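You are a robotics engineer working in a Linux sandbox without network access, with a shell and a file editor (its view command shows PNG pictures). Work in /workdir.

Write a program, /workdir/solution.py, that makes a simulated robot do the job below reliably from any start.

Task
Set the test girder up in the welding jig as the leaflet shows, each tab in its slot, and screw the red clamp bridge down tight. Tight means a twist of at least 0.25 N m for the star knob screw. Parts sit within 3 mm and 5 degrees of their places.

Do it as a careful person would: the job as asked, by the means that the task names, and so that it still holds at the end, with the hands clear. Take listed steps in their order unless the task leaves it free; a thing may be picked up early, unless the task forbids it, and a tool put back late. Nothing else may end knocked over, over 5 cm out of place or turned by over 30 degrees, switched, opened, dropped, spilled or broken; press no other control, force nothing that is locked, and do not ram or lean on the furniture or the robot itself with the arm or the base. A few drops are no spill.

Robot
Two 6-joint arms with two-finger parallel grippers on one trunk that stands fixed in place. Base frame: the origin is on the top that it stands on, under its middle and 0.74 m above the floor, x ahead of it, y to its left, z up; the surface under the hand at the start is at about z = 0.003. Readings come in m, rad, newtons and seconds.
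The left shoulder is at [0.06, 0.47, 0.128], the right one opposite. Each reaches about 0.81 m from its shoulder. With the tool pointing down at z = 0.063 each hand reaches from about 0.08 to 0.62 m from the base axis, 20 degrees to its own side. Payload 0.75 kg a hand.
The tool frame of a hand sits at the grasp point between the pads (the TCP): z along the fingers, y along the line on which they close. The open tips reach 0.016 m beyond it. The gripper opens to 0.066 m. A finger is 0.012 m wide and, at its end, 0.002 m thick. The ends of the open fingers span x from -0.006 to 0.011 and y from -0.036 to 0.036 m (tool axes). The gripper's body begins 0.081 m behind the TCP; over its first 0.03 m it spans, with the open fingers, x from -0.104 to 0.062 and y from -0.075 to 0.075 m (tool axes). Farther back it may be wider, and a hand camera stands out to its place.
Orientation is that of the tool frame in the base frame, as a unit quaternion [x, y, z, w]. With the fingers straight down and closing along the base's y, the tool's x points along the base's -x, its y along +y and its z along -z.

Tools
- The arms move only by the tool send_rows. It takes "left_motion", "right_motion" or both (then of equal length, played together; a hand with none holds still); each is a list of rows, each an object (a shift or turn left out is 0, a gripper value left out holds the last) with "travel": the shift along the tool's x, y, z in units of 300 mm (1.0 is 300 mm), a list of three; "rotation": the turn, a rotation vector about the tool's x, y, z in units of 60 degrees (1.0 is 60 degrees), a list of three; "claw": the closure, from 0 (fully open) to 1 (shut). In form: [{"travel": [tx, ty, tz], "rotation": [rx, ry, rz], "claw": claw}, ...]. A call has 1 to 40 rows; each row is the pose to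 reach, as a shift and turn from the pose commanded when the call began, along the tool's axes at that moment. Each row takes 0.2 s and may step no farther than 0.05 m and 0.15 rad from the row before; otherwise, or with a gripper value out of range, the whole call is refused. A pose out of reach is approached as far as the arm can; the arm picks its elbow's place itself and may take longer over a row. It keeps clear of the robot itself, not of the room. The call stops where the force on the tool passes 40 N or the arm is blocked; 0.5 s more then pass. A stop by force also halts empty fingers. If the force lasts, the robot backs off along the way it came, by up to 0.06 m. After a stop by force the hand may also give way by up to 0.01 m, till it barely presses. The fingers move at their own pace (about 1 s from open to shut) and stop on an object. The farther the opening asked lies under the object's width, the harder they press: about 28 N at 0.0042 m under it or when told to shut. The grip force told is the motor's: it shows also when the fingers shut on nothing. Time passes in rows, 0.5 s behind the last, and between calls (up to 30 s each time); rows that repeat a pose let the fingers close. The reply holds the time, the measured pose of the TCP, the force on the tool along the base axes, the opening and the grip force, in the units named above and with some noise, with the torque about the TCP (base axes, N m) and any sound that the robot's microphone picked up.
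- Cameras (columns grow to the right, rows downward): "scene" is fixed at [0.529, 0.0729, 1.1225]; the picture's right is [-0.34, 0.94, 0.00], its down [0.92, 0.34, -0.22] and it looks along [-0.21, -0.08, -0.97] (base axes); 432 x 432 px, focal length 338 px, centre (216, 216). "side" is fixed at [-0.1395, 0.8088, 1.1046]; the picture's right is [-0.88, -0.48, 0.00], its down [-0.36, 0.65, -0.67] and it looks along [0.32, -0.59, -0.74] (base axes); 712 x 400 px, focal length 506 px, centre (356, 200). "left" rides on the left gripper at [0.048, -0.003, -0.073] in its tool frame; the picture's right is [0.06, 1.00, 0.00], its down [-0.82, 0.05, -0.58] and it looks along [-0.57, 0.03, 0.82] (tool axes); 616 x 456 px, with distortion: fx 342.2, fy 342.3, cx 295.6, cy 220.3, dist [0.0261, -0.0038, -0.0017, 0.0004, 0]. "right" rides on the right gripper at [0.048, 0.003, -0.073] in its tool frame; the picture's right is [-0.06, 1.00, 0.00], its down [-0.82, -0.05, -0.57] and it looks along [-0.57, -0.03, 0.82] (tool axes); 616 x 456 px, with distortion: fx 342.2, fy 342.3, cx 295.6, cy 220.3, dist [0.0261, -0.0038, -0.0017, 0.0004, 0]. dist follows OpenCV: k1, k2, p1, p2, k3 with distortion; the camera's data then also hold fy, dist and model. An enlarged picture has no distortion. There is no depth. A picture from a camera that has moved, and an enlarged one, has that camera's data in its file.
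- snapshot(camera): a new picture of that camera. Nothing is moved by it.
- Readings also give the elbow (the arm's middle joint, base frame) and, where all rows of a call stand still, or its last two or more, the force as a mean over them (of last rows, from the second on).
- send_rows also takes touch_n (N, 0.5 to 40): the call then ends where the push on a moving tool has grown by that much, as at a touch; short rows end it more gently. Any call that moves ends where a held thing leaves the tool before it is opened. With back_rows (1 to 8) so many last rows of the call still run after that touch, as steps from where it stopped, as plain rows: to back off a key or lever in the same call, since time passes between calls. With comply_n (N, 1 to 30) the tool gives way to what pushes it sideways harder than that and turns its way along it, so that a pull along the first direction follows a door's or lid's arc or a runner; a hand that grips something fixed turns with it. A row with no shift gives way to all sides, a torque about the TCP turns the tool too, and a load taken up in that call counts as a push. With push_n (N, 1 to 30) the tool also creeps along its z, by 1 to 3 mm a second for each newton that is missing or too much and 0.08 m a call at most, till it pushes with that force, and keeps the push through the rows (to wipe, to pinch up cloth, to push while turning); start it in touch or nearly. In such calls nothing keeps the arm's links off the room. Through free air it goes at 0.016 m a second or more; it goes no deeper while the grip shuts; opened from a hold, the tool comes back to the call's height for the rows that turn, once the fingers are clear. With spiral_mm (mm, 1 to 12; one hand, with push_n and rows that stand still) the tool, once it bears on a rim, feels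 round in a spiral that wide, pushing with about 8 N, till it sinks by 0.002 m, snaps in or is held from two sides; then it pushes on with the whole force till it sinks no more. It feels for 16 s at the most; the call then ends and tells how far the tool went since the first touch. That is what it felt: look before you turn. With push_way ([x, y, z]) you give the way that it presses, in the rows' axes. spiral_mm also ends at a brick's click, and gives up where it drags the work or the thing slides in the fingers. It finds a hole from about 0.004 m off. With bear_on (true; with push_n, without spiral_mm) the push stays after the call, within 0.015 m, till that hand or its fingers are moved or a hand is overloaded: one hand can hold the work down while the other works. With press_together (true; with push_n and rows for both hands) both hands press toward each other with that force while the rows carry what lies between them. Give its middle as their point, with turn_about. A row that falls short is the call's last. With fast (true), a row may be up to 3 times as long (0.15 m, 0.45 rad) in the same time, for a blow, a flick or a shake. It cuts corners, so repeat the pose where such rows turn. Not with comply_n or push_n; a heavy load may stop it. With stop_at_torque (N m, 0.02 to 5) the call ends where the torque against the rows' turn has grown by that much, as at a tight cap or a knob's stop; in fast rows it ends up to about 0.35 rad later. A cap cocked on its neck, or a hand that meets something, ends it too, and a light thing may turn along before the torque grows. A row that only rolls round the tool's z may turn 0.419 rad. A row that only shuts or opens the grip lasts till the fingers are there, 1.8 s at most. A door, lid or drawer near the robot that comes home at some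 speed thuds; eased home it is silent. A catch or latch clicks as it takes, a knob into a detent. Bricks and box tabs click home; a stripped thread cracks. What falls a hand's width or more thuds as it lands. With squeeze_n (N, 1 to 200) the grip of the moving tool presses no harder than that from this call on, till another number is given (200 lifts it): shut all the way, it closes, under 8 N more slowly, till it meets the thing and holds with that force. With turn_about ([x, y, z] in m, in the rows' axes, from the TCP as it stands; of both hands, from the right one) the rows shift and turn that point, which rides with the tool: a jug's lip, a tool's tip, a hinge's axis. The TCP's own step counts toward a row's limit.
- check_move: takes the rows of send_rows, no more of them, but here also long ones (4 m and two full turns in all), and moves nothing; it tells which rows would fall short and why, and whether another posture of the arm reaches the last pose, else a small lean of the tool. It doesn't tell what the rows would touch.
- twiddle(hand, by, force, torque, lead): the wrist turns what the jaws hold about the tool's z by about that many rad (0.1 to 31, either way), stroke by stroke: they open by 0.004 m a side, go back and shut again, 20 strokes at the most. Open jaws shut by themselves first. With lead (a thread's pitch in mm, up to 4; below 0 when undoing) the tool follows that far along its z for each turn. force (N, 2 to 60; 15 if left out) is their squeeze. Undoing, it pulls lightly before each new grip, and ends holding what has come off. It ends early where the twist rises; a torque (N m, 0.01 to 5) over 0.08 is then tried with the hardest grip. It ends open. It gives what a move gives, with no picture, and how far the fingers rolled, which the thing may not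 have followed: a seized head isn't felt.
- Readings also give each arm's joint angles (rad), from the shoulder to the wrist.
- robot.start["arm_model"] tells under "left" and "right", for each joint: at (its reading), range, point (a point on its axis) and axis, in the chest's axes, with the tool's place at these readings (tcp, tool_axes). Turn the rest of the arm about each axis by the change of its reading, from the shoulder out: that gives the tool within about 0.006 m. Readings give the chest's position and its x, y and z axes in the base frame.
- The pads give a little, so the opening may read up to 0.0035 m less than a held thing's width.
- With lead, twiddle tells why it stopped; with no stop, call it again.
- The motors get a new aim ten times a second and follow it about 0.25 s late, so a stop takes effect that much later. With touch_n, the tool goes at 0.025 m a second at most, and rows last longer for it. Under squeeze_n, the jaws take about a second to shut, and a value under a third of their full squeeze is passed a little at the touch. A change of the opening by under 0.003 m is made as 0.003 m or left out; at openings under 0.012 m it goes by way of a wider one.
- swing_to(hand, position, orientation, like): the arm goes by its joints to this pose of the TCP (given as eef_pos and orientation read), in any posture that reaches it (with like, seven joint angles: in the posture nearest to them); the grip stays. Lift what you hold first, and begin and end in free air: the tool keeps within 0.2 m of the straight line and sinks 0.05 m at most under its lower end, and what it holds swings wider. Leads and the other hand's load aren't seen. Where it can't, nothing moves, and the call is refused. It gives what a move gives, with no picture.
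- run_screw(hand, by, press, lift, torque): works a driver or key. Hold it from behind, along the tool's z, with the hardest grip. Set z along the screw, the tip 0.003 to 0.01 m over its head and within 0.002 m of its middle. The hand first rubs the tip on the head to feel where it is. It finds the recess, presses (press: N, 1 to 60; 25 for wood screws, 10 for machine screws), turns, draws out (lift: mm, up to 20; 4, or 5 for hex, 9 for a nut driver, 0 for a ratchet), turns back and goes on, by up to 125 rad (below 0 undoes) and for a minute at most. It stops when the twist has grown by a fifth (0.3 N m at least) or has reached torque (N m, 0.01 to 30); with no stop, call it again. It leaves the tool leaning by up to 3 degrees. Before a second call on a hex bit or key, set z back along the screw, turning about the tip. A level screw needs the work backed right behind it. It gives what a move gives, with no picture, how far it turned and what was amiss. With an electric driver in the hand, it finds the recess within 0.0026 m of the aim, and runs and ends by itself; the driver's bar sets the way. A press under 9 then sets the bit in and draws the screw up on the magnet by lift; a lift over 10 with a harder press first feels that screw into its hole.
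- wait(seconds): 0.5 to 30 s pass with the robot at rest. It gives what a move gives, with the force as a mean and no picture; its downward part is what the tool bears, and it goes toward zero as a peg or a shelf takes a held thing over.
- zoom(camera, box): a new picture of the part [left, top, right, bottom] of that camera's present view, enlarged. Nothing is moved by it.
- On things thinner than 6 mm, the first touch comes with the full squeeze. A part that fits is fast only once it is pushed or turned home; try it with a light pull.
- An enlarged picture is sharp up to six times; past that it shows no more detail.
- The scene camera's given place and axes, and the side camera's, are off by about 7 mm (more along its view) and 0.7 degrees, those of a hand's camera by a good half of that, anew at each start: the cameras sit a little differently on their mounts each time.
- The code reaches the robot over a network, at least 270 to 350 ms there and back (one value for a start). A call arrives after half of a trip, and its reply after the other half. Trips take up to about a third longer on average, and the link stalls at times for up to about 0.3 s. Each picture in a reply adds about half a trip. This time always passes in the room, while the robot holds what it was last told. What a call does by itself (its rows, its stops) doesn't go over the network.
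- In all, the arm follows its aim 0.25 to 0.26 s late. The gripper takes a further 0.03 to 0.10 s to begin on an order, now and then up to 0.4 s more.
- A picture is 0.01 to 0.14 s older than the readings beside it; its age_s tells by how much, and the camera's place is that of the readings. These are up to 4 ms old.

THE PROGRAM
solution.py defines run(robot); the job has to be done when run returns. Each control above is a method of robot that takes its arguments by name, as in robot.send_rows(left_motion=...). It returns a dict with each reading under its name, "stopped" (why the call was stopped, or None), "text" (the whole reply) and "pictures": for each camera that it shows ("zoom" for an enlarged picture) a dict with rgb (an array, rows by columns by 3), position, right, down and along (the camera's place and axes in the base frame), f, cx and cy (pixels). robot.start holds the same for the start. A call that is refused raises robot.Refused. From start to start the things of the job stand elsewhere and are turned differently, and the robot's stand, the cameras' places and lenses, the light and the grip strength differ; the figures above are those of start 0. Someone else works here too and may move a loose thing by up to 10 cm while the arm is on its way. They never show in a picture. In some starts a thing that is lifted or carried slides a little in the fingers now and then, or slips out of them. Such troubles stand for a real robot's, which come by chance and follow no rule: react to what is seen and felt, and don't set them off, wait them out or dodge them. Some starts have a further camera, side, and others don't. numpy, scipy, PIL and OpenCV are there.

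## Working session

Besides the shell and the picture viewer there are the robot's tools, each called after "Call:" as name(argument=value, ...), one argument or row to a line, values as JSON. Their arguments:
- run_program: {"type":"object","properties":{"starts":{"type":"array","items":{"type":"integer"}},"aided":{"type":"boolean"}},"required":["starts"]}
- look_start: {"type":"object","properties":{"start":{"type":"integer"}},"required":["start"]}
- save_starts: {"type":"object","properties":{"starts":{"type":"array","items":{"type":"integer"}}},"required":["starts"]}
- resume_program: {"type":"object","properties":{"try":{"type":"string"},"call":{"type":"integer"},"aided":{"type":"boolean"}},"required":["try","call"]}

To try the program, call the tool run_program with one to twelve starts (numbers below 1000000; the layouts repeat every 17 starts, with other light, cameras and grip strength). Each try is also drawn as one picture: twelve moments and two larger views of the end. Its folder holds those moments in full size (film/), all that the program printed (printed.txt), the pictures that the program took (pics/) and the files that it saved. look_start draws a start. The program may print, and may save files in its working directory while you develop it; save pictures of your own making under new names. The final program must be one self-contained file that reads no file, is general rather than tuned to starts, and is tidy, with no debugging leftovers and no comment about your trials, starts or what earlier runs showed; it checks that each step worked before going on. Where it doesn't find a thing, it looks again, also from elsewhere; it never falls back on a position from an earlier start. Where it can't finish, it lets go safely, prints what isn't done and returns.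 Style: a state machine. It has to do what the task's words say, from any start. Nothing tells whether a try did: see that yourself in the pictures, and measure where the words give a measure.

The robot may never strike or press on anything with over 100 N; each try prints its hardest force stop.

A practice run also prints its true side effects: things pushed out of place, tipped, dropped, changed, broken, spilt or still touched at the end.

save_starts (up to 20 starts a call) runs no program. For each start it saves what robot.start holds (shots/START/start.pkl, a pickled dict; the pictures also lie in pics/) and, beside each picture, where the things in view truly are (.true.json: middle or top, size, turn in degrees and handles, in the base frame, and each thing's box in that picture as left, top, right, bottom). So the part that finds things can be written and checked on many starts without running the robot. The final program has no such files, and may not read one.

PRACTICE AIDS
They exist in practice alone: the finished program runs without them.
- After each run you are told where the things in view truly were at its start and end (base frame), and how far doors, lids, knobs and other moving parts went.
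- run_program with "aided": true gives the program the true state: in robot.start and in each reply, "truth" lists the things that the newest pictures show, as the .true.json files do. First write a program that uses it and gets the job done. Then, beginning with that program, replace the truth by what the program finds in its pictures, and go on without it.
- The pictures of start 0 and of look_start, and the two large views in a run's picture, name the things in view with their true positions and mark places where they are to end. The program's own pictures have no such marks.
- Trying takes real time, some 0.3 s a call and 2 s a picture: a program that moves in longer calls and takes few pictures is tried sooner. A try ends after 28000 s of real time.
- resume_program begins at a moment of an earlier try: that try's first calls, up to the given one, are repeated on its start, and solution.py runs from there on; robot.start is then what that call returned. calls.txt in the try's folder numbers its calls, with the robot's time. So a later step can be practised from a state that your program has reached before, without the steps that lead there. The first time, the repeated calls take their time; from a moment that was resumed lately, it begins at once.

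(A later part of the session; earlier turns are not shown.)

```bash
cd /workdir; cat src/d_vision.py
```

```text
from c_models import *  # dev

# ---------------------------------------------------------------- pictures


def tint(paint, rgb):
    """How strongly colours show a paint; only differences and thresholds have a meaning."""
    r, g, b = np.moveaxis(np.asarray(rgb, np.float32), -1, 0)
    top = np.maximum(np.maximum(r, g), b) + 20
    if paint == YELLOW:
        return (np.minimum(r, g) - b) / top
    if paint == GREEN:
        return (g - np.maximum(r, b)) / top * 1.5
    if paint == RED:
        return (r - np.maximum(g, b)) / top
    if paint == WOOD:
        return (r - b) / top
    return -0.4 * np.log(top)


def contrast(change):
    grey = change.mean(-1, keepdims=True)
    return np.sqrt(grey[..., 0] ** 2 + 3 * ((change - grey) ** 2).mean(-1))


class View:
    """One picture with its camera; `pose` is the best guess of where that camera was."""

    def __init__(self, picture):
        self.rgb = picture["rgb"].astype(np.float32)
        self.height, self.width = self.rgb.shape[:2]
        self.focal = np.array([picture["f"], picture.get("fy", picture["f"])])
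        self.centre = np.array([picture["cx"], picture["cy"]]) - 0.5
        self.dist = np.array(picture.get("dist", np.zeros(5)), float)
        self.given = pose(picture["position"], axes_from(picture["down"], picture["along"]))
        self.pose = self.given
        self.smooth = cv2.GaussianBlur(self.rgb, (0, 0), 0.6)
        self.dark = np.percentile(tint(BLACK, self.smooth[::4, ::4]), 25) + 0.3
        self.blind = []

    @property
    def eye(self):
        return self.pose[:3, 3]

    def project(self, points):
        p = apply(inv(self.pose), points)
        depth = p[..., 2]
        x, y = np.moveaxis(np.clip(p[..., :2] / np.maximum(depth, 1e-4)[..., None], -2, 2), -1, 0)
        k1, k2, p1, p2, k3 = self.dist
        r2 = x * x + y * y
        gain = 1 + r2 * (k1 + r2 * (k2 + r2 * k3))
        bent = np.stack([x * gain + 2 * p1 * x * y + p2 * (r2 + 2 * x * x),
                         y * gain + p1 * (r2 + 2 * y * y) + 2 * p2 * x * y], -1)
        return np.where(depth[..., None] > 0.01, bent * self.focal + self.centre, -1e4)

    def on_level(self, pixels, z):
        flat = (np.reshape(pixels, (-1, 1, 2)) - self.centre) / self.focal
        flat = cv2.undistortPoints(flat.astype(float), np.eye(3), self.dist)[:, 0]
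        rays = np.column_stack([flat, np.ones(len(flat))]) @ self.pose[:3, :3].T
        return self.eye + rays * ((z - self.eye[2]) / np.minimum(rays[:, 2], -1e-3))[:, None]

    def inside(self, pixels, border=3):
        return ((pixels > border) & (pixels < (self.width - 1 - border, self.height - 1 - border))).all(-1)

    def colours(self, pixels):
        grid = np.atleast_2d(pixels[..., 0]).astype(np.float32), np.atleast_2d(pixels[..., 1]).astype(np.float32)
        out = cv2.remap(self.smooth, *grid, cv2.INTER_LINEAR, borderMode=cv2.BORDER_REPLICATE)
        return out.reshape(pixels.shape[:-1] + (3,))

    def shows(self, paint, rgb):
        """Which of these colours of the picture may be the paint."""
        return tint(paint, rgb) > {PLAIN: -np.inf, YELLOW: 0.33, GREEN: 0.15, BLACK: self.dark}.get(paint, 0.245)

    def sees(self, points, others=()):
        """Which points are in the picture and not hidden."""
        seen = self.inside(self.project(points))
        for bodies, grown in ((self.blind, 1.5 * MM), (others, -0.25 * MM)):
            for body in bodies:
                seen[seen] = ~body.hides(self.eye, points[seen], grown)
        return seen


def mosaic(whole, tiles, factor):
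    """One sharp view from a picture and enlarged parts of it."""
    lens = np.array([[whole["f"], 0, whole["cx"]], [0, whole.get("fy", whole["f"]), whole["cy"]], [0, 0, 1]])
    flat = cv2.undistort(whole["rgb"], lens, np.array(whole.get("dist", np.zeros(5)), float))
    rgb = cv2.resize(flat, None, fx=factor, fy=factor, interpolation=cv2.INTER_CUBIC).astype(np.float32)
    for tile in tiles:
        scale = whole["f"] * factor / tile["f"]
        shift = np.array([whole["cx"], whole["cy"]]) * factor - 0.5 - (np.array([tile["cx"], tile["cy"]]) - 0.5) * scale
        layers = np.dstack([tile["rgb"], np.ones(tile["rgb"].shape[:2])]).astype(np.float32)
        layers = cv2.warpAffine(layers, np.column_stack([np.eye(2) * scale, shift]), rgb.shape[1::-1])
        covered = layers[..., 3] > 0.9
        patch = layers[covered][:, :3] / layers[covered][:, 3:]
        rgb[covered] = patch * np.median((rgb[covered][::7] + 1) / (patch[::7] + 1), axis=0)
    return View(dict(whole, rgb=rgb, f=lens[0, 0] * factor, fy=lens[1, 1] * factor, cx=whole["cx"] * factor,
                     cy=whole["cy"] * factor, dist=np.zeros(5)))


def edge_rows(view, bodies):
    """Edge samples that face the camera: point, tangent, inward, paint, weight, body, pitch."""
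    rows = []
    for index, body in enumerate(bodies):
        s = body.shape.outline(apply(inv(body.pose), view.eye))
        turn = body.pose[:3, :3].T
        rows.append(np.column_stack([apply(body.pose, s[:, :3]), s[:, 3:6] @ turn, s[:, 6:9] @ turn, s[:, 9:],
                                     np.full(len(s), index), np.full(len(s), body.shape.pitch * MM)]))
    return np.vstack(rows)


def drawn(view, rows):
    """Where edge samples lie in a picture, their inward normals there and their weights."""
    pixels, ahead, within = view.project(rows[:, :3] + np.stack([0 * rows[:, 3:6], rows[:, 3:6], rows[:, 6:9]]) * 1e-5)
    along = (ahead - pixels) / 1e-5
    normal = units(along)[:, ::-1] * (1, -1)
    normal *= np.where(((within - pixels) * normal).sum(1) < 0, -1, 1)[:, None]
    return pixels, normal, rows[:, 10] * np.clip(np.linalg.norm(along, axis=1) * rows[:, 12], 0.3, 6) / 6


class Edges:
    """The visible edge samples of some bodies, and the pictures' steps of colour near each of them."""

    def __init__(self, views, bodies, others):
        parts = []
        for number, view in enumerate(views):
            rows = edge_rows(view, bodies)
            rows = rows[view.sees(rows[:, :3], list(bodies) + list(others))]
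            pixels, normal, weight = drawn(view, rows)
            pull = ((view.project(rows[:, :3] + np.eye(3)[:, None] * 1e-5) - pixels) * normal).sum(2).T / 1e-5
            parts.append((rows, pixels, normal, weight, pull, np.full(len(rows), number)))
        rows, self.pixels, self.normal, self.weight, self.pull, self.source = map(np.concatenate, zip(*parts))
        self.views, self.points, self.paint, self.owner = views, rows[:, :3], rows[:, 9], rows[:, 11]

    def slopes(self, pivot):
        """How far each sample moves across its edge, in pixels, for a nudge about the pivot."""
        return np.hstack([self.pull, np.cross(self.points - pivot, self.pull)])

    def search(self, reach):
        """Find the strongest steps within `reach` pixels: their offsets and how well each suits its edge."""
        steps = np.arange(-reach - 3, reach + 3.01, 0.5 if reach < 8 else 1.0)
        stride = steps[1] - steps[0]
        line = self.pixels[:, None] + steps[:, None] * self.normal[:, None]
        along = self.normal[:, None, ::-1] * (1, -1)
        strips, inside = np.zeros((3, *line.shape[:2], 3), np.float32), np.zeros(line.shape[:2], bool)
        for number in set(self.source):
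            rows, view = self.source == number, self.views[number]
            strips[:, rows] = [view.colours(line[rows] + k * along[rows]) for k in (-1.5, 0, 1.5)]
            inside[rows] = view.inside(line[rows], 1)
        profile = strips.mean(0)
        k = round(1 / stride)
        across = contrast(np.roll(profile, -k, 1) - np.roll(profile, k, 1)) / 2
        lengthwise = contrast(strips[2] - strips[0]) / 3
        before, after = np.roll(across, 1, 1), np.roll(across, -1, 1)
        level = 1.5 + 0.03 * profile.mean(2)
        clean = np.maximum(across - 1.5 * lengthwise, 0) ** 2
        quality = clean / (clean + level ** 2) * (0.7 + 0.3 * clean / (clean + 16 * level ** 2))
        quality *= (across >= before) & (across > after) & (np.abs(steps) <= reach) & inside
        for paint in set(self.paint) - {PLAIN}:
            rows = self.paint == paint
            shade = tint(paint, profile[rows])
            rise = np.roll(shade, -2 * k, 1) - np.roll(shade, 2 * k, 1)
            quality[rows] *= np.clip(0.1 + rise / 0.15, 0.1, 1)
        best = np.argsort(-quality, axis=1)[:, :4 + reach // 5]
        fine = 0.5 * (before - after) / np.minimum(before - 2 * across + after, -1e-6)
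        self.offset = np.take_along_axis(steps + np.clip(fine, -0.5, 0.5) * stride, best, 1)
        self.quality = np.take_along_axis(quality, best, 1)

    def match(self, moved, blur):
        """For samples moved across their edges: how well each is borne out, and the offset it is drawn to."""
        fit = self.quality * np.exp(-0.5 * ((self.offset - moved[:, None]) / blur) ** 2)
        best = fit.argmax(1)[:, None]
        return np.take_along_axis(fit, best, 1)[:, 0], np.take_along_axis(self.offset, best, 1)[:, 0]

    def table(self, rows, reach, blur):
        grid = np.arange(-reach, reach + 1)
        fit = self.quality[rows, :, None] * np.exp(-0.5 * ((self.offset[rows, :, None] - grid) / blur) ** 2)
        return np.pad(fit.max(1) * self.weight[rows, None], ((0, 0), (1, 1))).astype(np.float32)


class Fit:
    """The nudge about `pivot` that lays some bodies on pictures, its covariance and its support (0 to 1)."""

    def __init__(self, pivot, cov):
        self.pivot, self.cov, self.step = pivot, cov, np.zeros(6)
        self.support = self.amount = self.strain = 0.0

    def moved(self, at):
        return nudged(at, self.step, self.pivot)

    def unmoved(self, at):
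        return inv(self.moved(np.eye(4))) @ at


def spread(shift, turn, axes=np.eye(3)):
    """A covariance of nudges from standard deviations in mm and degrees along the given axes."""
    both = np.kron(np.eye(2), axes)
    return both @ np.diag(np.r_[np.ones(3) * shift * MM, np.ones(3) * turn * DEG] ** 2) @ both.T


def repivot(cov, old, new):
    carry = np.eye(6)
    carry[:3, 3:] = np.cross(np.eye(3), new - old).T
    return carry @ cov @ carry.T


def align(views, bodies, others, pivot, cov):
    """Nudge the bodies, as one and within the covariance, until their edges lie on those of the views."""
    fit = Fit(pivot, cov)
    root = np.linalg.cholesky(cov + np.eye(6) * 1e-14)
    guess = np.zeros(6)
    for stage, blurs in enumerate([(2.5, 2, 1.5, 1.2, 1), (1.5, 1.2, 1, 1), (1, 0.8, 0.8, 0.8)]):
        edges = Edges(views, [Body(b.shape, fit.moved(b.pose)) for b in bodies], others)
        if len(edges.points) < 8:
            return Fit(pivot, cov)
        slopes = edges.slopes(pivot + fit.step[:3]) @ root
        if stage == 0:
            reach = int(np.clip(2.7 * np.percentile(np.linalg.norm(slopes, axis=1), 80), 4, 40))
            edges.search(reach)
            starts = coarse_starts(edges, slopes, reach)
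        else:
            edges.search(7 - 2 * stage)
            starts = [guess]
        _, guess, firmness, borne = max((refine(edges, slopes, guess, s, blurs) for s in starts), key=lambda t: t[0])
        fit.step = root @ guess
    fit.cov = root @ np.linalg.inv(firmness) @ root.T
    fit.amount = float(edges.weight @ borne)
    fit.support = fit.amount / edges.weight.sum()
    fit.strain = norm(guess)
    return fit


def coarse_starts(edges, slopes, reach):
    """The most promising nudges, in units of their standard deviations, out of many random ones."""
    rng = np.random.default_rng(0)
    rows = rng.permutation(len(slopes))[:350]
    slopes = slopes[rows].astype(np.float32)
    pool = np.vstack([np.zeros(6), rng.normal(size=(300 if reach < 7 else 2500, 6))])
    scale = len(edges.weight) / len(rows)
    for blur, width, keep in ((max(1.5, reach / 7), 0.3, 25), (max(1.3, reach / 14), 0.12, 12), (1.3, 0, 6)):
        table = edges.table(rows, reach, blur)
        cells = np.clip(np.rint(pool.astype(np.float32) @ slopes.T).astype(int) + reach + 1, 0, 2 * reach + 2)
        score = scale * table[np.arange(len(rows)), cells].sum(1) - 0.5 * (pool ** 2).sum(1)
        kept = []
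        for i in np.argsort(-score)[:200]:
            if len(kept) < keep and (np.abs(cells[kept] - cells[i]).mean(1) > 0.7 * blur).all():
                kept.append(i)
        pool = pool[kept]
        if width:
            pool = np.vstack([pool, np.repeat(pool, 40, 0) + rng.normal(size=(40 * len(pool), 6)) * width])
    return list(pool)


def refine(edges, slopes, base, guess, blurs):
    for blur in blurs:
        borne, target = edges.match(slopes @ (guess - base), blur)
        weight = edges.weight * borne / 0.7 ** 2
        firmness = np.eye(6) + slopes.T @ (slopes * weight[:, None])
        guess = np.linalg.solve(firmness, slopes.T @ (weight * (target + slopes @ base)))
    borne, _ = edges.match(slopes @ (guess - base), 1.2)
    return edges.weight @ borne - 0.5 * guess @ guess, guess, firmness, borne


# ---------------------------------------------------------------- finding things anywhere in a picture

def overall(borne, weight, paint):
    """The mean support of edge samples, which is high only where both plain and painted ones are borne out."""
    groups = np.column_stack([paint == PLAIN, paint != PLAIN]) * weight[:, None]
    sums = groups.sum(0) + 1e-9
    return np.exp(np.log(borne @ (groups / sums) + 0.01) @ (sums / sums.sum()))


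class Chart:
    """For each paint and each of 16 directions, a coarse map of how well the picture shows such an edge."""

    RIM = 160

    def __init__(self, view, shrink):
        self.shrink = min(1.0, shrink)
        small = cv2.resize(view.rgb, None, fx=self.shrink, fy=self.shrink, interpolation=cv2.INTER_AREA)
        self.rgb = cv2.GaussianBlur(small, (0, 0), 0.6)

    def cells(self, pixels):
        return np.rint((pixels + 0.5) * self.shrink - 0.5).astype(int)

    def layers(self, paint):
        if paint == PLAIN:
            down, right = np.gradient(self.rgb, axis=(0, 1))
            strongest = (down ** 2 + right ** 2).argmax(2)[..., None]
            down, right = (np.take_along_axis(part, strongest, 2)[..., 0] for part in (down, right))
            level = 2.5 + 0.04 * self.rgb.mean(2)
        else:
            down, right = np.gradient(tint(paint, self.rgb))
            level = 0.04
        size = np.hypot(down, right) + 1e-9
        strength = size ** 2 / (size ** 2 + level ** 2) * 255
        out = []
        for way in np.arange(16) * math.pi / 8:
            facing = (right * math.cos(way) + down * math.sin(way)) / size
            layer = (strength * (facing if paint == PLAIN else np.maximum(facing, 0)) ** 8).astype(np.uint8)
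            out.append(np.pad(cv2.GaussianBlur(layer, (0, 0), 0.7), self.RIM))
        return out


def hunt(view, shape, spot, rests, centre, radius, others, paint=None, levels=(0.0,), most=12):
    """The likeliest poses of a shape that lies within the radius of a place, the best first."""
    step = float(np.clip(shape.radius / 38, 2 * MM, 4.5 * MM))
    distance = norm(view.eye - centre)
    chart = Chart(view, distance / view.focal[0] / step)
    paints = sorted(set(shape.samples[:, 15]) | {PLAIN} | {flank[4] for flank in shape.flanks})
    maps = np.array([chart.layers(p) for p in paints])
    strides = np.array(maps.strides)
    allowed = cv2.dilate(view.shows(shape.paint if paint is None else paint, chart.rgb).astype(np.uint8), np.ones((3, 3)))
    pixels = (np.argwhere(allowed)[:, ::-1] + 0.5) / chart.shrink - 0.5
    found = []
    for (rest, period), level in itertools.product(rests if len(pixels) else (), levels):
        places = view.on_level(pixels, level + apply(rest, spot)[2])
        places = places[(np.linalg.norm((places - centre)[:, :2], axis=1) < radius) & (np.abs(places[:, 0] - 0.33) < 0.45)]
        places = places[view.sees(places, others)]
        side = distance * min(1 / 9, 3 * step / np.ptp(shape.hull @ rest[2, :3]))
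        patches = np.unique(np.floor(places[:, :2] / side), axis=0, return_inverse=True)[1].ravel()
        for patch in range(patches.max() + 1 if len(places) else 0):
            group = places[patches == patch]
            middle = group.mean(0)
            cells = (chart.cells(view.project(group)) + chart.RIM) @ strides[:1:-1]
            for yaw in np.arange(0, max(period, 1e-3), min(20 * DEG, 2.2 * step / shape.radius)):
                body = Body(shape, yawed((middle[0], middle[1], level), yaw) @ rest)
                rows = edge_rows(view, [body])
                rows = rows[::len(rows) // 90 + 1]
                rows = rows[~body.hides(view.eye, rows[:, :3])]
                where, normal, weight = drawn(view, rows)
                reach = np.rint((where - view.project(middle)) * chart.shrink).clip(1 - chart.RIM, chart.RIM - 1)
                way = np.rint(np.arctan2(normal[:, 1], normal[:, 0]) * 8 / math.pi) % 16
                offsets = np.column_stack([np.searchsorted(paints, rows[:, 9]), way, reach[:, ::-1]]) @ strides
                score = overall(maps.ravel()[cells[:, None] + offsets.astype(int)], weight, rows[:, 9]) / 255
                for _ in range(2):
                    best = score.argmax()
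                    found.append((score[best], shifted(body.pose, group[best] - middle)))
                    score[np.linalg.norm(group - group[best], axis=1) < 25 * MM] = 0
    kept = []
    for score, guess in sorted(found, key=lambda entry: -entry[0]):
        if len(kept) == most or score < 0.05:
            break
        place = apply(guess, spot)
        near = [k for k in kept if norm((apply(k, spot) - place)[:2]) < max(20 * MM, shape.radius / 5)]
        if len(near) < 3 and all(np.abs(k[:3, :3] - guess[:3, :3]).max() > 0.3 for k in near):
            kept.append(guess)
    return kept


def explained(view, bodies):
    """A mask of the pixels on the edges of known bodies."""
    mask = np.zeros((view.height, view.width), np.uint8)
    edges = Edges([view], [body for body in bodies if len(body.shape.samples)], [])
    for pixel, normal, weight in zip(edges.pixels, edges.normal, np.linalg.norm(edges.pull, axis=1)):
        along = normal[::-1] * (1, -1) * weight * 2 * MM
        cv2.line(mask, np.rint(pixel - along).astype(int), np.rint(pixel + along).astype(int), 1, 4)
    return mask > 0


def credit(view, body, others, taken):
    """How well a view bears a body out, from 0 to 1, by its colour and by edges that are not taken by others."""
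    edges = Edges([view], [body], others)
    if len(edges.points) < 8:
        return 0.0
    edges.search(3)
    borne = edges.match(np.zeros(len(edges.points)), 1.2)[0]
    weight = edges.weight * np.where(taken[tuple(np.rint(edges.pixels).astype(int).T[::-1])], 0.1, 1)
    whole = drawn(view, edge_rows(view, [body]))[2].sum()
    merit = overall(borne, weight, edges.paint) * min(1.0, weight.sum() / (0.45 * whole))
    filling = apply(body.pose, body.shape.filling)
    colours = view.colours(view.project(filling[view.sees(filling, others)]))
    if body.shape.paint != PLAIN:
        merit *= min(1.0, view.shows(body.shape.paint, colours).mean() / 0.6) if colours.size else 0
    return merit


def ring_pairs(view, jig=None):
    """The jig's coloured rings in its own frame and their pixels, by their pattern; a rough pose narrows the search."""
    model = np.array(DISC_HOLES + INSERTS + [STUD_HOLE]) @ (1, 1j) * MM
    pixels, green = [], []
    for paint in (YELLOW, GREEN):
        outlines, _ = cv2.findContours(view.shows(paint, view.smooth).astype(np.uint8), cv2.RETR_EXTERNAL,
                                       cv2.CHAIN_APPROX_NONE)
        for outline in outlines:
            outline = outline[:, 0].astype(float)
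            size = np.ptp(view.on_level(outline, JIG_TOP)[:, :2], axis=0)
            if size.min() > 11 * MM and size.max() < 36 * MM:
                pixels.append((outline.min(0) + outline.max(0)) / 2)
                green.append(paint == GREEN)
    if len(pixels) < 5:
        return None
    pixels = np.array(pixels)
    seen = view.on_level(pixels, JIG_TOP)[:, :2] @ (1, 1j)
    unlike = np.array(green) != (np.arange(9) == 8)[:, None]
    best = (0, None)
    for a, b in itertools.combinations(range(9), 2):
        turn = (seen[None] - seen[:, None]) / (model[b] - model[a])
        fair = (np.abs(np.abs(turn) - 1) < (0.06 if jig is None else 0.25)) & ~unlike[a][:, None] & ~unlike[b]
        if jig is not None:
            fair &= np.abs(np.angle(turn / (jig[0, 0] + 1j * jig[1, 0]))) < 40 * DEG
        for i, j in np.argwhere(fair):
            miss = np.abs((seen[i] + turn[i, j] * (model - model[a]))[:, None] - seen) + unlike
            score = np.exp(-(miss.min(1) / ((5 if jig is None else 12) * MM)) ** 2)
            if score.sum() > best[0]:
                best = (score.sum(), score > 0.1, miss.argmin(1))
    if best[0] < 5:
        return None
    _, good, match = best
    return np.column_stack([model.real, model.imag, np.zeros(9)])[good], pixels[match[good]]


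def fit_points(view, points, pixels, pivot, cov):
    """The nudge, within the covariance, that lays points on their pixels."""
    fit = Fit(pivot, cov)

    def miss(step):
        return (view.project(apply(nudged(np.eye(4), step, pivot), points)) - pixels).ravel() / 1.5

    for _ in range(8):
        error = miss(fit.step)
        slopes = np.column_stack([(miss(fit.step + 1e-6 * axis) - error) / 1e-6 for axis in np.eye(6)])
        fit.cov = np.linalg.inv(np.linalg.inv(cov) + slopes.T @ slopes)
        fit.step = fit.cov @ slopes.T @ (slopes @ fit.step - error)
    return fit
```

```bash
cd /workdir; cat src/f_world.py src/h_crew.py
```

```text
from e_arm import *  # dev

# ---------------------------------------------------------------- what is known of the table

NEEDED = {DISC: 6, STUD: 1, BOTTOM_FLANGE: 1, WEB: 1, STIFFENER: 4, END_PLATE: 2, TOP_FLANGE: 1, BRIDGE: 1, SCREW: 2}
TABLE, TABLE_RADIUS = np.array([0.3, 0.0, 0.0]), 0.85
SURE = 0.4
SCREW_STANDS = 103


class Part(Body):
    """A part with the covariance of its pose; `seat` is its place in the jig once it sits there."""

    def __init__(self, kind, at, cov):
        super().__init__(kind.shape, at, kind.name)
        self.kind, self.cov, self.seat, self.failures = kind, cov, None, []

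    @property
    def spot(self):
        return apply(self.pose, self.kind.spot)

    def twin_near(self, at):
        """The pose, of those in which the part looks as it does, that is nearest to the given one."""
        if self.kind.round:
            return pose(self.place, turn_between(at[:3, 2], self.pose[:3, 2]) @ at[:3, :3])
        return max((self.pose @ twin for twin in self.kind.twins), key=lambda t: np.vdot(t[:3, :3], at[:3, :3]))

    def loose(self, shift, turn):
        """A covariance about the spot, without the turn that leaves a round part as it is."""
        cov = spread(shift, turn)
        if self.kind.round:
            keep = np.eye(6)
            keep[3:, 3:] -= np.outer(self.pose[:3, 2], self.pose[:3, 2])
            cov = keep @ cov @ keep
        return cov


class Seat:
    """A place for a part on a body, or on the table; on its way in, the part is lined up at each of the `gates`."""

    def __init__(self, kind, on, local, gates=(), cost=0.0):
        self.kind, self.on, self.local, self.cost = kind, on, local, cost
        self.gates = [np.array(gate, float) * MM for gate in gates]

    @property
    def pose(self):
        return self.local if self.on is None else self.on.pose @ self.local


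def along_ray(eye, point, size):
    ray = np.r_[unit(point - eye) * size * MM, 0, 0, 0]
    return np.outer(ray, ray)


def levelled(at, eye, middle, height):
    """A fixture's pose slid along the line of sight through its middle to the height, and set level."""
    point = apply(at, middle)
    point = eye + (point - eye) * (height + middle[2] - eye[2]) / (point[2] - eye[2])
    return yawed(point, math.atan2(at[1, 0], at[0, 0])) @ pose(-middle)


class World:
    """The fixtures and the parts. The jig fixes the frame: it is taken to stand level where it was first seen."""

    def __init__(self, feet):
        self.stand = [Body(POLE, np.eye(4))] + feet
        self.jig = self.rack = self.block = self.leaflet = None
        self.parts, self.steps = [], []

    @property
    def fixtures(self):
        return [body for body in (self.jig, self.rack, self.block) if body]

    def bodies(self, *without):
        known = self.fixtures + [self.leaflet] * bool(self.leaflet) + self.stand + self.parts
        return [body for body in known if body not in without]

    def missing(self, kind):
        return NEEDED[kind] - sum(part.kind is kind for part in self.parts)

    def find_jig(self, view):
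        pairs = ring_pairs(view)
        if pairs:
            model, seen = (p[:, :2] @ (1, 1j) for p in (pairs[0], view.on_level(pairs[1], JIG_TOP)))
            turn = np.angle(np.vdot(model - model.mean(), seen - seen.mean()))
            place = seen.mean() - np.exp(1j * turn) * model.mean()
            self.jig = Body(JIG, yawed((place.real, place.imag, JIG_TOP), turn), "jig")

    def anchor(self, view, cov, fixture):
        """Correct a view's pose, whose covariance is given, by a fixture and what sits in it; None if it can't."""
        bodies = [fixture] + [part for part in self.parts if part.seat and fixture is self.jig]
        fit = align([view], bodies, self.bodies(*bodies), fixture.middle, repivot(cov, view.eye, fixture.middle))
        if fit.amount < 12 or fit.support < 0.3:
            return None
        view.pose = fit.unmoved(view.pose)
        return repivot(fit.cov, fit.pivot, view.eye)

    def track(self, view, part, cov):
        """Fit a part to a view within a covariance; returns whether the view bears it out."""
        fit = align([view], [part], self.bodies(part), part.spot, cov)
        if fit.amount < 5 or fit.support < 0.4:
            return False
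        part.pose = fit.moved(part.pose)
        part.cov = fit.cov + part.loose(0.15, 0.3) + along_ray(view.eye, part.spot, 8 * norm(part.spot - view.eye))
        return True

    def find_fixture(self, view, shape, name, spot, paint, least, swing=math.pi):
        spot, others = np.array(spot) * MM, self.bodies()
        rests, best = [(yawed((0, 0, 0), -swing) @ pose(-spot * (1, 1, 0)), 2 * swing)], (least, None)
        for guess in hunt(view, shape, spot, rests, TABLE, TABLE_RADIUS, others, paint, most=6):
            body = Body(shape, guess)
            cov = spread((4, 4, 1), (0.5, 0.5, 2)) + along_ray(view.eye, body.middle, 6)
            fit = align([view], [body], others, body.middle, cov)
            body = Body(shape, levelled(fit.moved(guess), view.eye, spot, 0), name)
            if fit.support > best[0] and fit.amount > 25 and room([body], self.fixtures, 0) > -5 * MM:
                best = (fit.support, body)
        return best[1]

    def sockets(self, kind):
        """The poses of a part that stands in a hole."""
        jig = [self.jig.pose @ at(*hole) for hole in JIG_HOLES]
        block = [[self.block.pose @ at(*hole) for hole in holes] if self.block else []
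                 for holes in (BLOCK_HOLES, SCREW_HOLES)]
        if kind not in (DISC, STUD, SCREW):
            return [self.rack.pose @ place for owner, place in RACK_PLACES if owner is kind and self.rack]
        if kind is SCREW:
            return [hole @ at(z=SCREW_STANDS - hole[2, 3] / MM) for hole in block[1]] + [
                hole @ at(z=SCREW_STANDS - 30) for hole in jig]
        return jig + block[0]

    def berths(self, part, toward):
        """Free places where a part can wait on its way toward a point, the cheapest first."""
        kind, seats = part.kind, []
        if kind in (DISC, STUD):
            seats += [Seat(kind, self.jig, at(*hole), [(0, 0, 25)]) for hole in JIG_HOLES]
            seats += [Seat(kind, self.block, at(*hole), [(0, 0, 25)]) for hole in BLOCK_HOLES if self.block]
        elif kind is SCREW and self.block:
            seats += [Seat(kind, self.block, at(x, y, SCREW_STANDS), [(0, 0, 44)]) for x, y, _ in SCREW_HOLES]
        elif kind is BRIDGE and self.block:
            seats += [Seat(kind, self.block, at(x, y, z, ALONG), cost=1.5) for x, z in ((-5, 46), (-170, 26))
                      for y in (-60, -90)]
        elif self.rack:
            places = [place for owner, place in RACK_PLACES if owner is kind]
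            places += [at(159, y, 10, ALONG) for y in (-76, 0, 76) if kind is STIFFENER]
            seats += [Seat(kind, self.rack, place, [(0, 0, 20)]) for place in places]
        others = [other for other in self.parts if other is not part]
        seats = [seat for seat in seats if all(Body(kind.shape, seat.pose).distance(o, 5 * MM) > 4 * MM for o in others)]
        rng, obstacles, spots = np.random.default_rng(len(part.failures)), self.bodies(part), []
        rests = [rest for rest, _ in kind.rests if kind is BRIDGE or len(kind.rests) == 1 or abs(rest[2, 2]) < 0.9][:2]
        for _ in range(600):
            place = (rng.uniform(0.1, 0.5), rng.uniform(-0.42, 0.42) * rng.choice((0.3, 1)), 0)
            spot = yawed(place, rng.uniform(0, 2 * math.pi)) @ rests[rng.integers(3) // 2 % len(rests)]
            if len(spots) < 60 and room([Body(kind.shape, shifted(spot, Z * 20 * MM))], obstacles, 19 * MM) > 18 * MM \
                    and all(Body(kind.shape, spot).distance(o, 19 * MM) > 18 * MM for o in obstacles):
                spots.append(Seat(kind, None, spot, cost=1.5))
        for seat in seats + spots:
            seat.cost += norm(seat.pose[:3, 3] - toward) + norm(seat.pose[:3, 3] - part.place)
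        return sorted((seat for seat in seats + spots if norm(seat.pose[:3, 3] - part.place) > 20 * MM),
                      key=lambda seat: seat.cost)

    def open_seats(self):
        """The empty seats of the leaflet's first step that is not done."""
        if not self.steps:
            self.steps = [[Seat(DISC, self.jig, at(*hole), [(0, 0, 25)]) for hole in DISC_HOLES],
                          [Seat(STUD, self.jig, at(*STUD_HOLE), [(0, 0, 25)])],
                          [Seat(BOTTOM_FLANGE, self.jig, at(), [(0, 0, 19)])],
                          [Seat(WEB, self.jig, at(z=6, turn=ALONG), [(0, 0, 10)])],
                          [Seat(STIFFENER, self.jig, at(x, y, 6), [(x / 3, 0, 12), (0, 0, 9)])
                           for x, y, *_ in STIFFENER_SLOTS],
                          [Seat(END_PLATE, self.jig, at(x, y, 6), [(0, y / 18, 12), (0, 0, 9)])
                           for x, y, *_ in END_SLOTS],
                          [Seat(TOP_FLANGE, self.jig, at(z=66), [(0, 0, 10)])],
                          [Seat(BRIDGE, self.jig, at(), [(0, 0, 10)])],
                          [Seat(SCREW, self.jig, at(x, y, 96), [(0, 0, 90), (0, 0, 4)]) for x, y in INSERTS]]
        taken = [part.seat for part in self.parts]
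        return next(filter(None, ([seat for seat in step if seat not in taken] for step in self.steps)), [])

    def settle(self, part, eye):
        """Slide a part along the line of sight until it lies on whatever is under it."""
        ray = (eye - part.spot) / (eye[2] - part.spot[2])
        part.pose = shifted(part.pose, -ray * part.bottom)
        for _ in range(40):
            if room([part], self.fixtures, 0) > -3.5 * MM:
                break
            part.pose = shifted(part.pose, ray * 2 * MM)

    def find(self, view, kind, centre=TABLE, radius=TABLE_RADIUS, most=None):
        """Parts of a kind that a view shows near a place and that are not known yet, the surest first."""
        others = self.bodies()
        near = view.eye[2] < 0.6
        guesses = [(guess, False) for guess in hunt(
            view, kind.shape, kind.spot, kind.rests, centre, radius, others,
            levels=(0, 0.028) if near else (0,), most=9 + 3 * (most or self.missing(kind)))]
        taken = explained(view, others)
        for socket in self.sockets(kind):
            colours = view.colours(view.project(apply(socket, kind.shape.filling)))
            if norm((socket[:3, 3] - centre)[:2]) < radius and view.shows(kind.shape.paint, colours).mean() > 0.35:
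                guesses.append((socket, True))
        scored = []
        for guess, standing in guesses:
            part = Part(kind, guess, None)
            cov = part.loose(2, 4 if kind is SCREW else 1) if standing else part.loose(3, (5, 5, 7))
            cov += along_ray(view.eye, part.spot, 0 if standing else 10)
            fit = align([view], [part], others, part.spot, cov)
            part.pose, part.cov = fit.moved(guess), cov
            usual = standing or guess[2, 2] * kind.rests[0][0][2, 2] > 0.9
            scored.append((credit(view, part, others, taken) * (1 + 0.1 * usual - 0.02 * fit.strain), part, standing))
        found = []
        for merit, part, standing in sorted(scored, key=lambda entry: -entry[0]):
            sight = unit(part.spot - view.eye)
            rivals = [p for p in found + self.parts if norm(np.cross(sight, p.spot - view.eye)) < 16 * MM]
            if merit > SURE and not rivals and all(part.distance(p, 0) > -4 * MM for p in found) and len(found) < (most or self.missing(kind)):
                if not standing and not near:
                    self.settle(part, view.eye)
                part.merit = merit
                found.append(part)
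        return found

    def review(self, view, part):
        """Find a part again in a near view, and correct its neighbours; a part that is not there is forgotten."""
        for other in self.parts:
            if other is not part and not other.seat and other.distance(part, 0.08) < 0.08:
                self.track(view, other, other.loose(2, 3))
        self.parts.remove(part)
        if part.shape.paint == PLAIN and self.track(view, part, part.loose(2.5, 3)):
            self.parts.append(part)
            return True
        for radius in (0.03, 0.15):
            for found in self.find(view, part.kind, part.spot, radius, 1):
                part.pose, part.cov = found.pose, found.cov
                self.parts.append(part)
                return self.track(view, part, part.cov) or True
        return False
from g_plan import *  # dev

# ---------------------------------------------------------------- both arms in the room

CEILING = Body(boxes(((-300, 900), (-900, 900), (0, 130)), grain=400), np.eye(4))


class Crew:
    """Gets the arms about and looks at things."""

    def __init__(self, robot):
        self.robot = robot
        self.arms = [Arm(robot, hand) for hand in HANDS]
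        self.world = World([arm.foot for arm in self.arms])
        self.scene_pose = None

    def other(self, arm):
        return self.arms[arm is self.arms[0]]

    def obstacles(self, arm):
        return self.world.bodies(arm.load) + self.other(arm).bodies()

    def travel(self, arm, q):
        """Bring an arm to joint readings; the other one goes to rest if it is in the way."""
        if np.abs(arm.q - q).max() < 0.02:
            return
        other = self.other(arm)
        keep = (25 if min(len(a.sightings) for a in self.arms) > 3 else 55) * MM
        path = route(arm, q, self.obstacles(arm), keep)
        if not path and not other.load and q is not arm.rest:
            self.travel(other, other.rest)
        path = path or route(arm, q, self.obstacles(arm), keep) or route(arm, q, self.obstacles(arm), keep / 2)
        if not path:
            raise Trouble(f"there is no free way for the {arm.hand} arm")
        arm.untrim()
        arm.follow(path, 0.03 if arm.load else 0.04)

    def make_way(self, arm, joints):
        """Send the other arm to rest if it is near any of these postures."""
        other = self.other(arm)
        if clearance(other, other.q, [body for q in joints for body in arm.bodies(q)], 45 * MM) < 45 * MM:
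            self.travel(other, other.rest)

    def scene_view(self):
        """A sharp view of the whole table from the fixed camera, with the arms out of the way."""
        for arm in self.arms:
            self.travel(arm, arm.rest)
        whole = self.robot.snapshot(camera="scene")["pictures"]["scene"]
        view, tiles = View(whole), []
        half = min(view.width, view.height) // 6
        for x, y in itertools.product((0.1, 0.45), (-0.55, -0.2, 0.15, 0.5)):
            centre = np.clip(view.project(np.array([x, y, 0.0])), half, (view.width - half, view.height - half))
            box = [int(v) for v in np.r_[centre - half, centre + half]]
            tiles.append(self.robot.zoom(camera="scene", box=box)["pictures"]["zoom"])
        view = mosaic(whole, tiles, 3)
        view.pose = view.pose if self.scene_pose is None else self.scene_pose
        view.blind = [body for arm in self.arms for body in arm.bodies()]
        return view

    def sight(self, arm, target, size=None):
        """A hand's view, with its pose and the arm's model corrected by the fixture nearest to the target."""
        view = arm.look(target if size else None, size)
        view.blind += self.other(arm).bodies()
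        fixture = min(self.world.fixtures, key=lambda body: body.shape.distance(apply(inv(body.pose), [target]), 1))
        doubt = arm.doubt(view.q)
        if fixture is self.world.jig and np.trace(doubt[:3, :3]) > (8 * MM) ** 2:
            doubt = self.place_by_rings(view, doubt)
        cov = self.world.anchor(view, doubt, fixture)
        view.cov = doubt if cov is None else cov
        if cov is not None:
            if not arm.load:
                arm.learn(view, cov if fixture is self.world.jig else cov + spread(0.8, 0.2))
            arm.trim(view)
        if arm.load:
            arm.load.pose = view.pose @ inv(arm.eye) @ arm.hold
        return view

    def place_by_rings(self, view, doubt):
        jig = self.world.jig
        pairs = ring_pairs(view, jig.pose)
        if not pairs:
            return doubt
        fit = fit_points(view, apply(jig.pose, pairs[0]), pairs[1], view.eye, doubt)
        view.pose = fit.unmoved(view.pose)
        return 4 * fit.cov + spread(1, 0.3)

    def look_at(self, arm, subject, merit, distances, elevations, obstacles=()):
        """Bring a hand's camera to the best place from which it sees the subject; returns whether there is one."""
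        options = outlooks(arm, subject.middle, distances, elevations) + [arm.q]
        q = vantage(arm, options, merit, subject, self.obstacles(arm) + list(obstacles), 35 * MM)
        if q is not None:
            self.travel(arm, q)
            if arm.width < OPEN - 4 * MM:
                arm.spread_fingers(OPEN)
        return q is not None

    def calibrate(self, arm):
        """Learn an arm's faults from views of the jig, each taken where its camera's pose is least known."""
        for width in (12 * MM, 36 * MM, OPEN):
            arm.spread_fingers(width)
            arm.learn_fingers(arm.look())
        jig, views = self.world.jig, []
        options = outlooks(arm, jig.place, (0.27, 0.36), (45, 65, 85), (0, 60, 120, 180, 240, 300))
        options = [q for q in options if room(arm.bodies(q)[:3], [CEILING], 30 * MM) >= 30 * MM]
        noise = np.linalg.inv(spread(1, 0.3))

        def merit(q):
            if not arm.sightings:
                return math.exp(-abs(q[3]) - 0.2 * abs(q[5])) * arm.camera(q)[2, 3]
            return np.linalg.slogdet(np.eye(6) + arm.doubt(q) @ noise)[1] * math.exp(-0.1 * norm((q - arm.q) * LEVERS))

        for _ in range(12):
            q = vantage(arm, options, merit, jig, self.obstacles(arm), 60 * MM)
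            if q is None or len(arm.sightings) >= 6:
                break
            options = [option for option in options if np.abs(option - q).max() > 0.25]
            self.travel(arm, q)
            known = len(arm.sightings)
            view = self.sight(arm, jig.place)
            views += [view] * (len(arm.sightings) > known)
        if len(views) < 4:
            raise Trouble(f"the {arm.hand} camera does not make out the jig")
        return views
```

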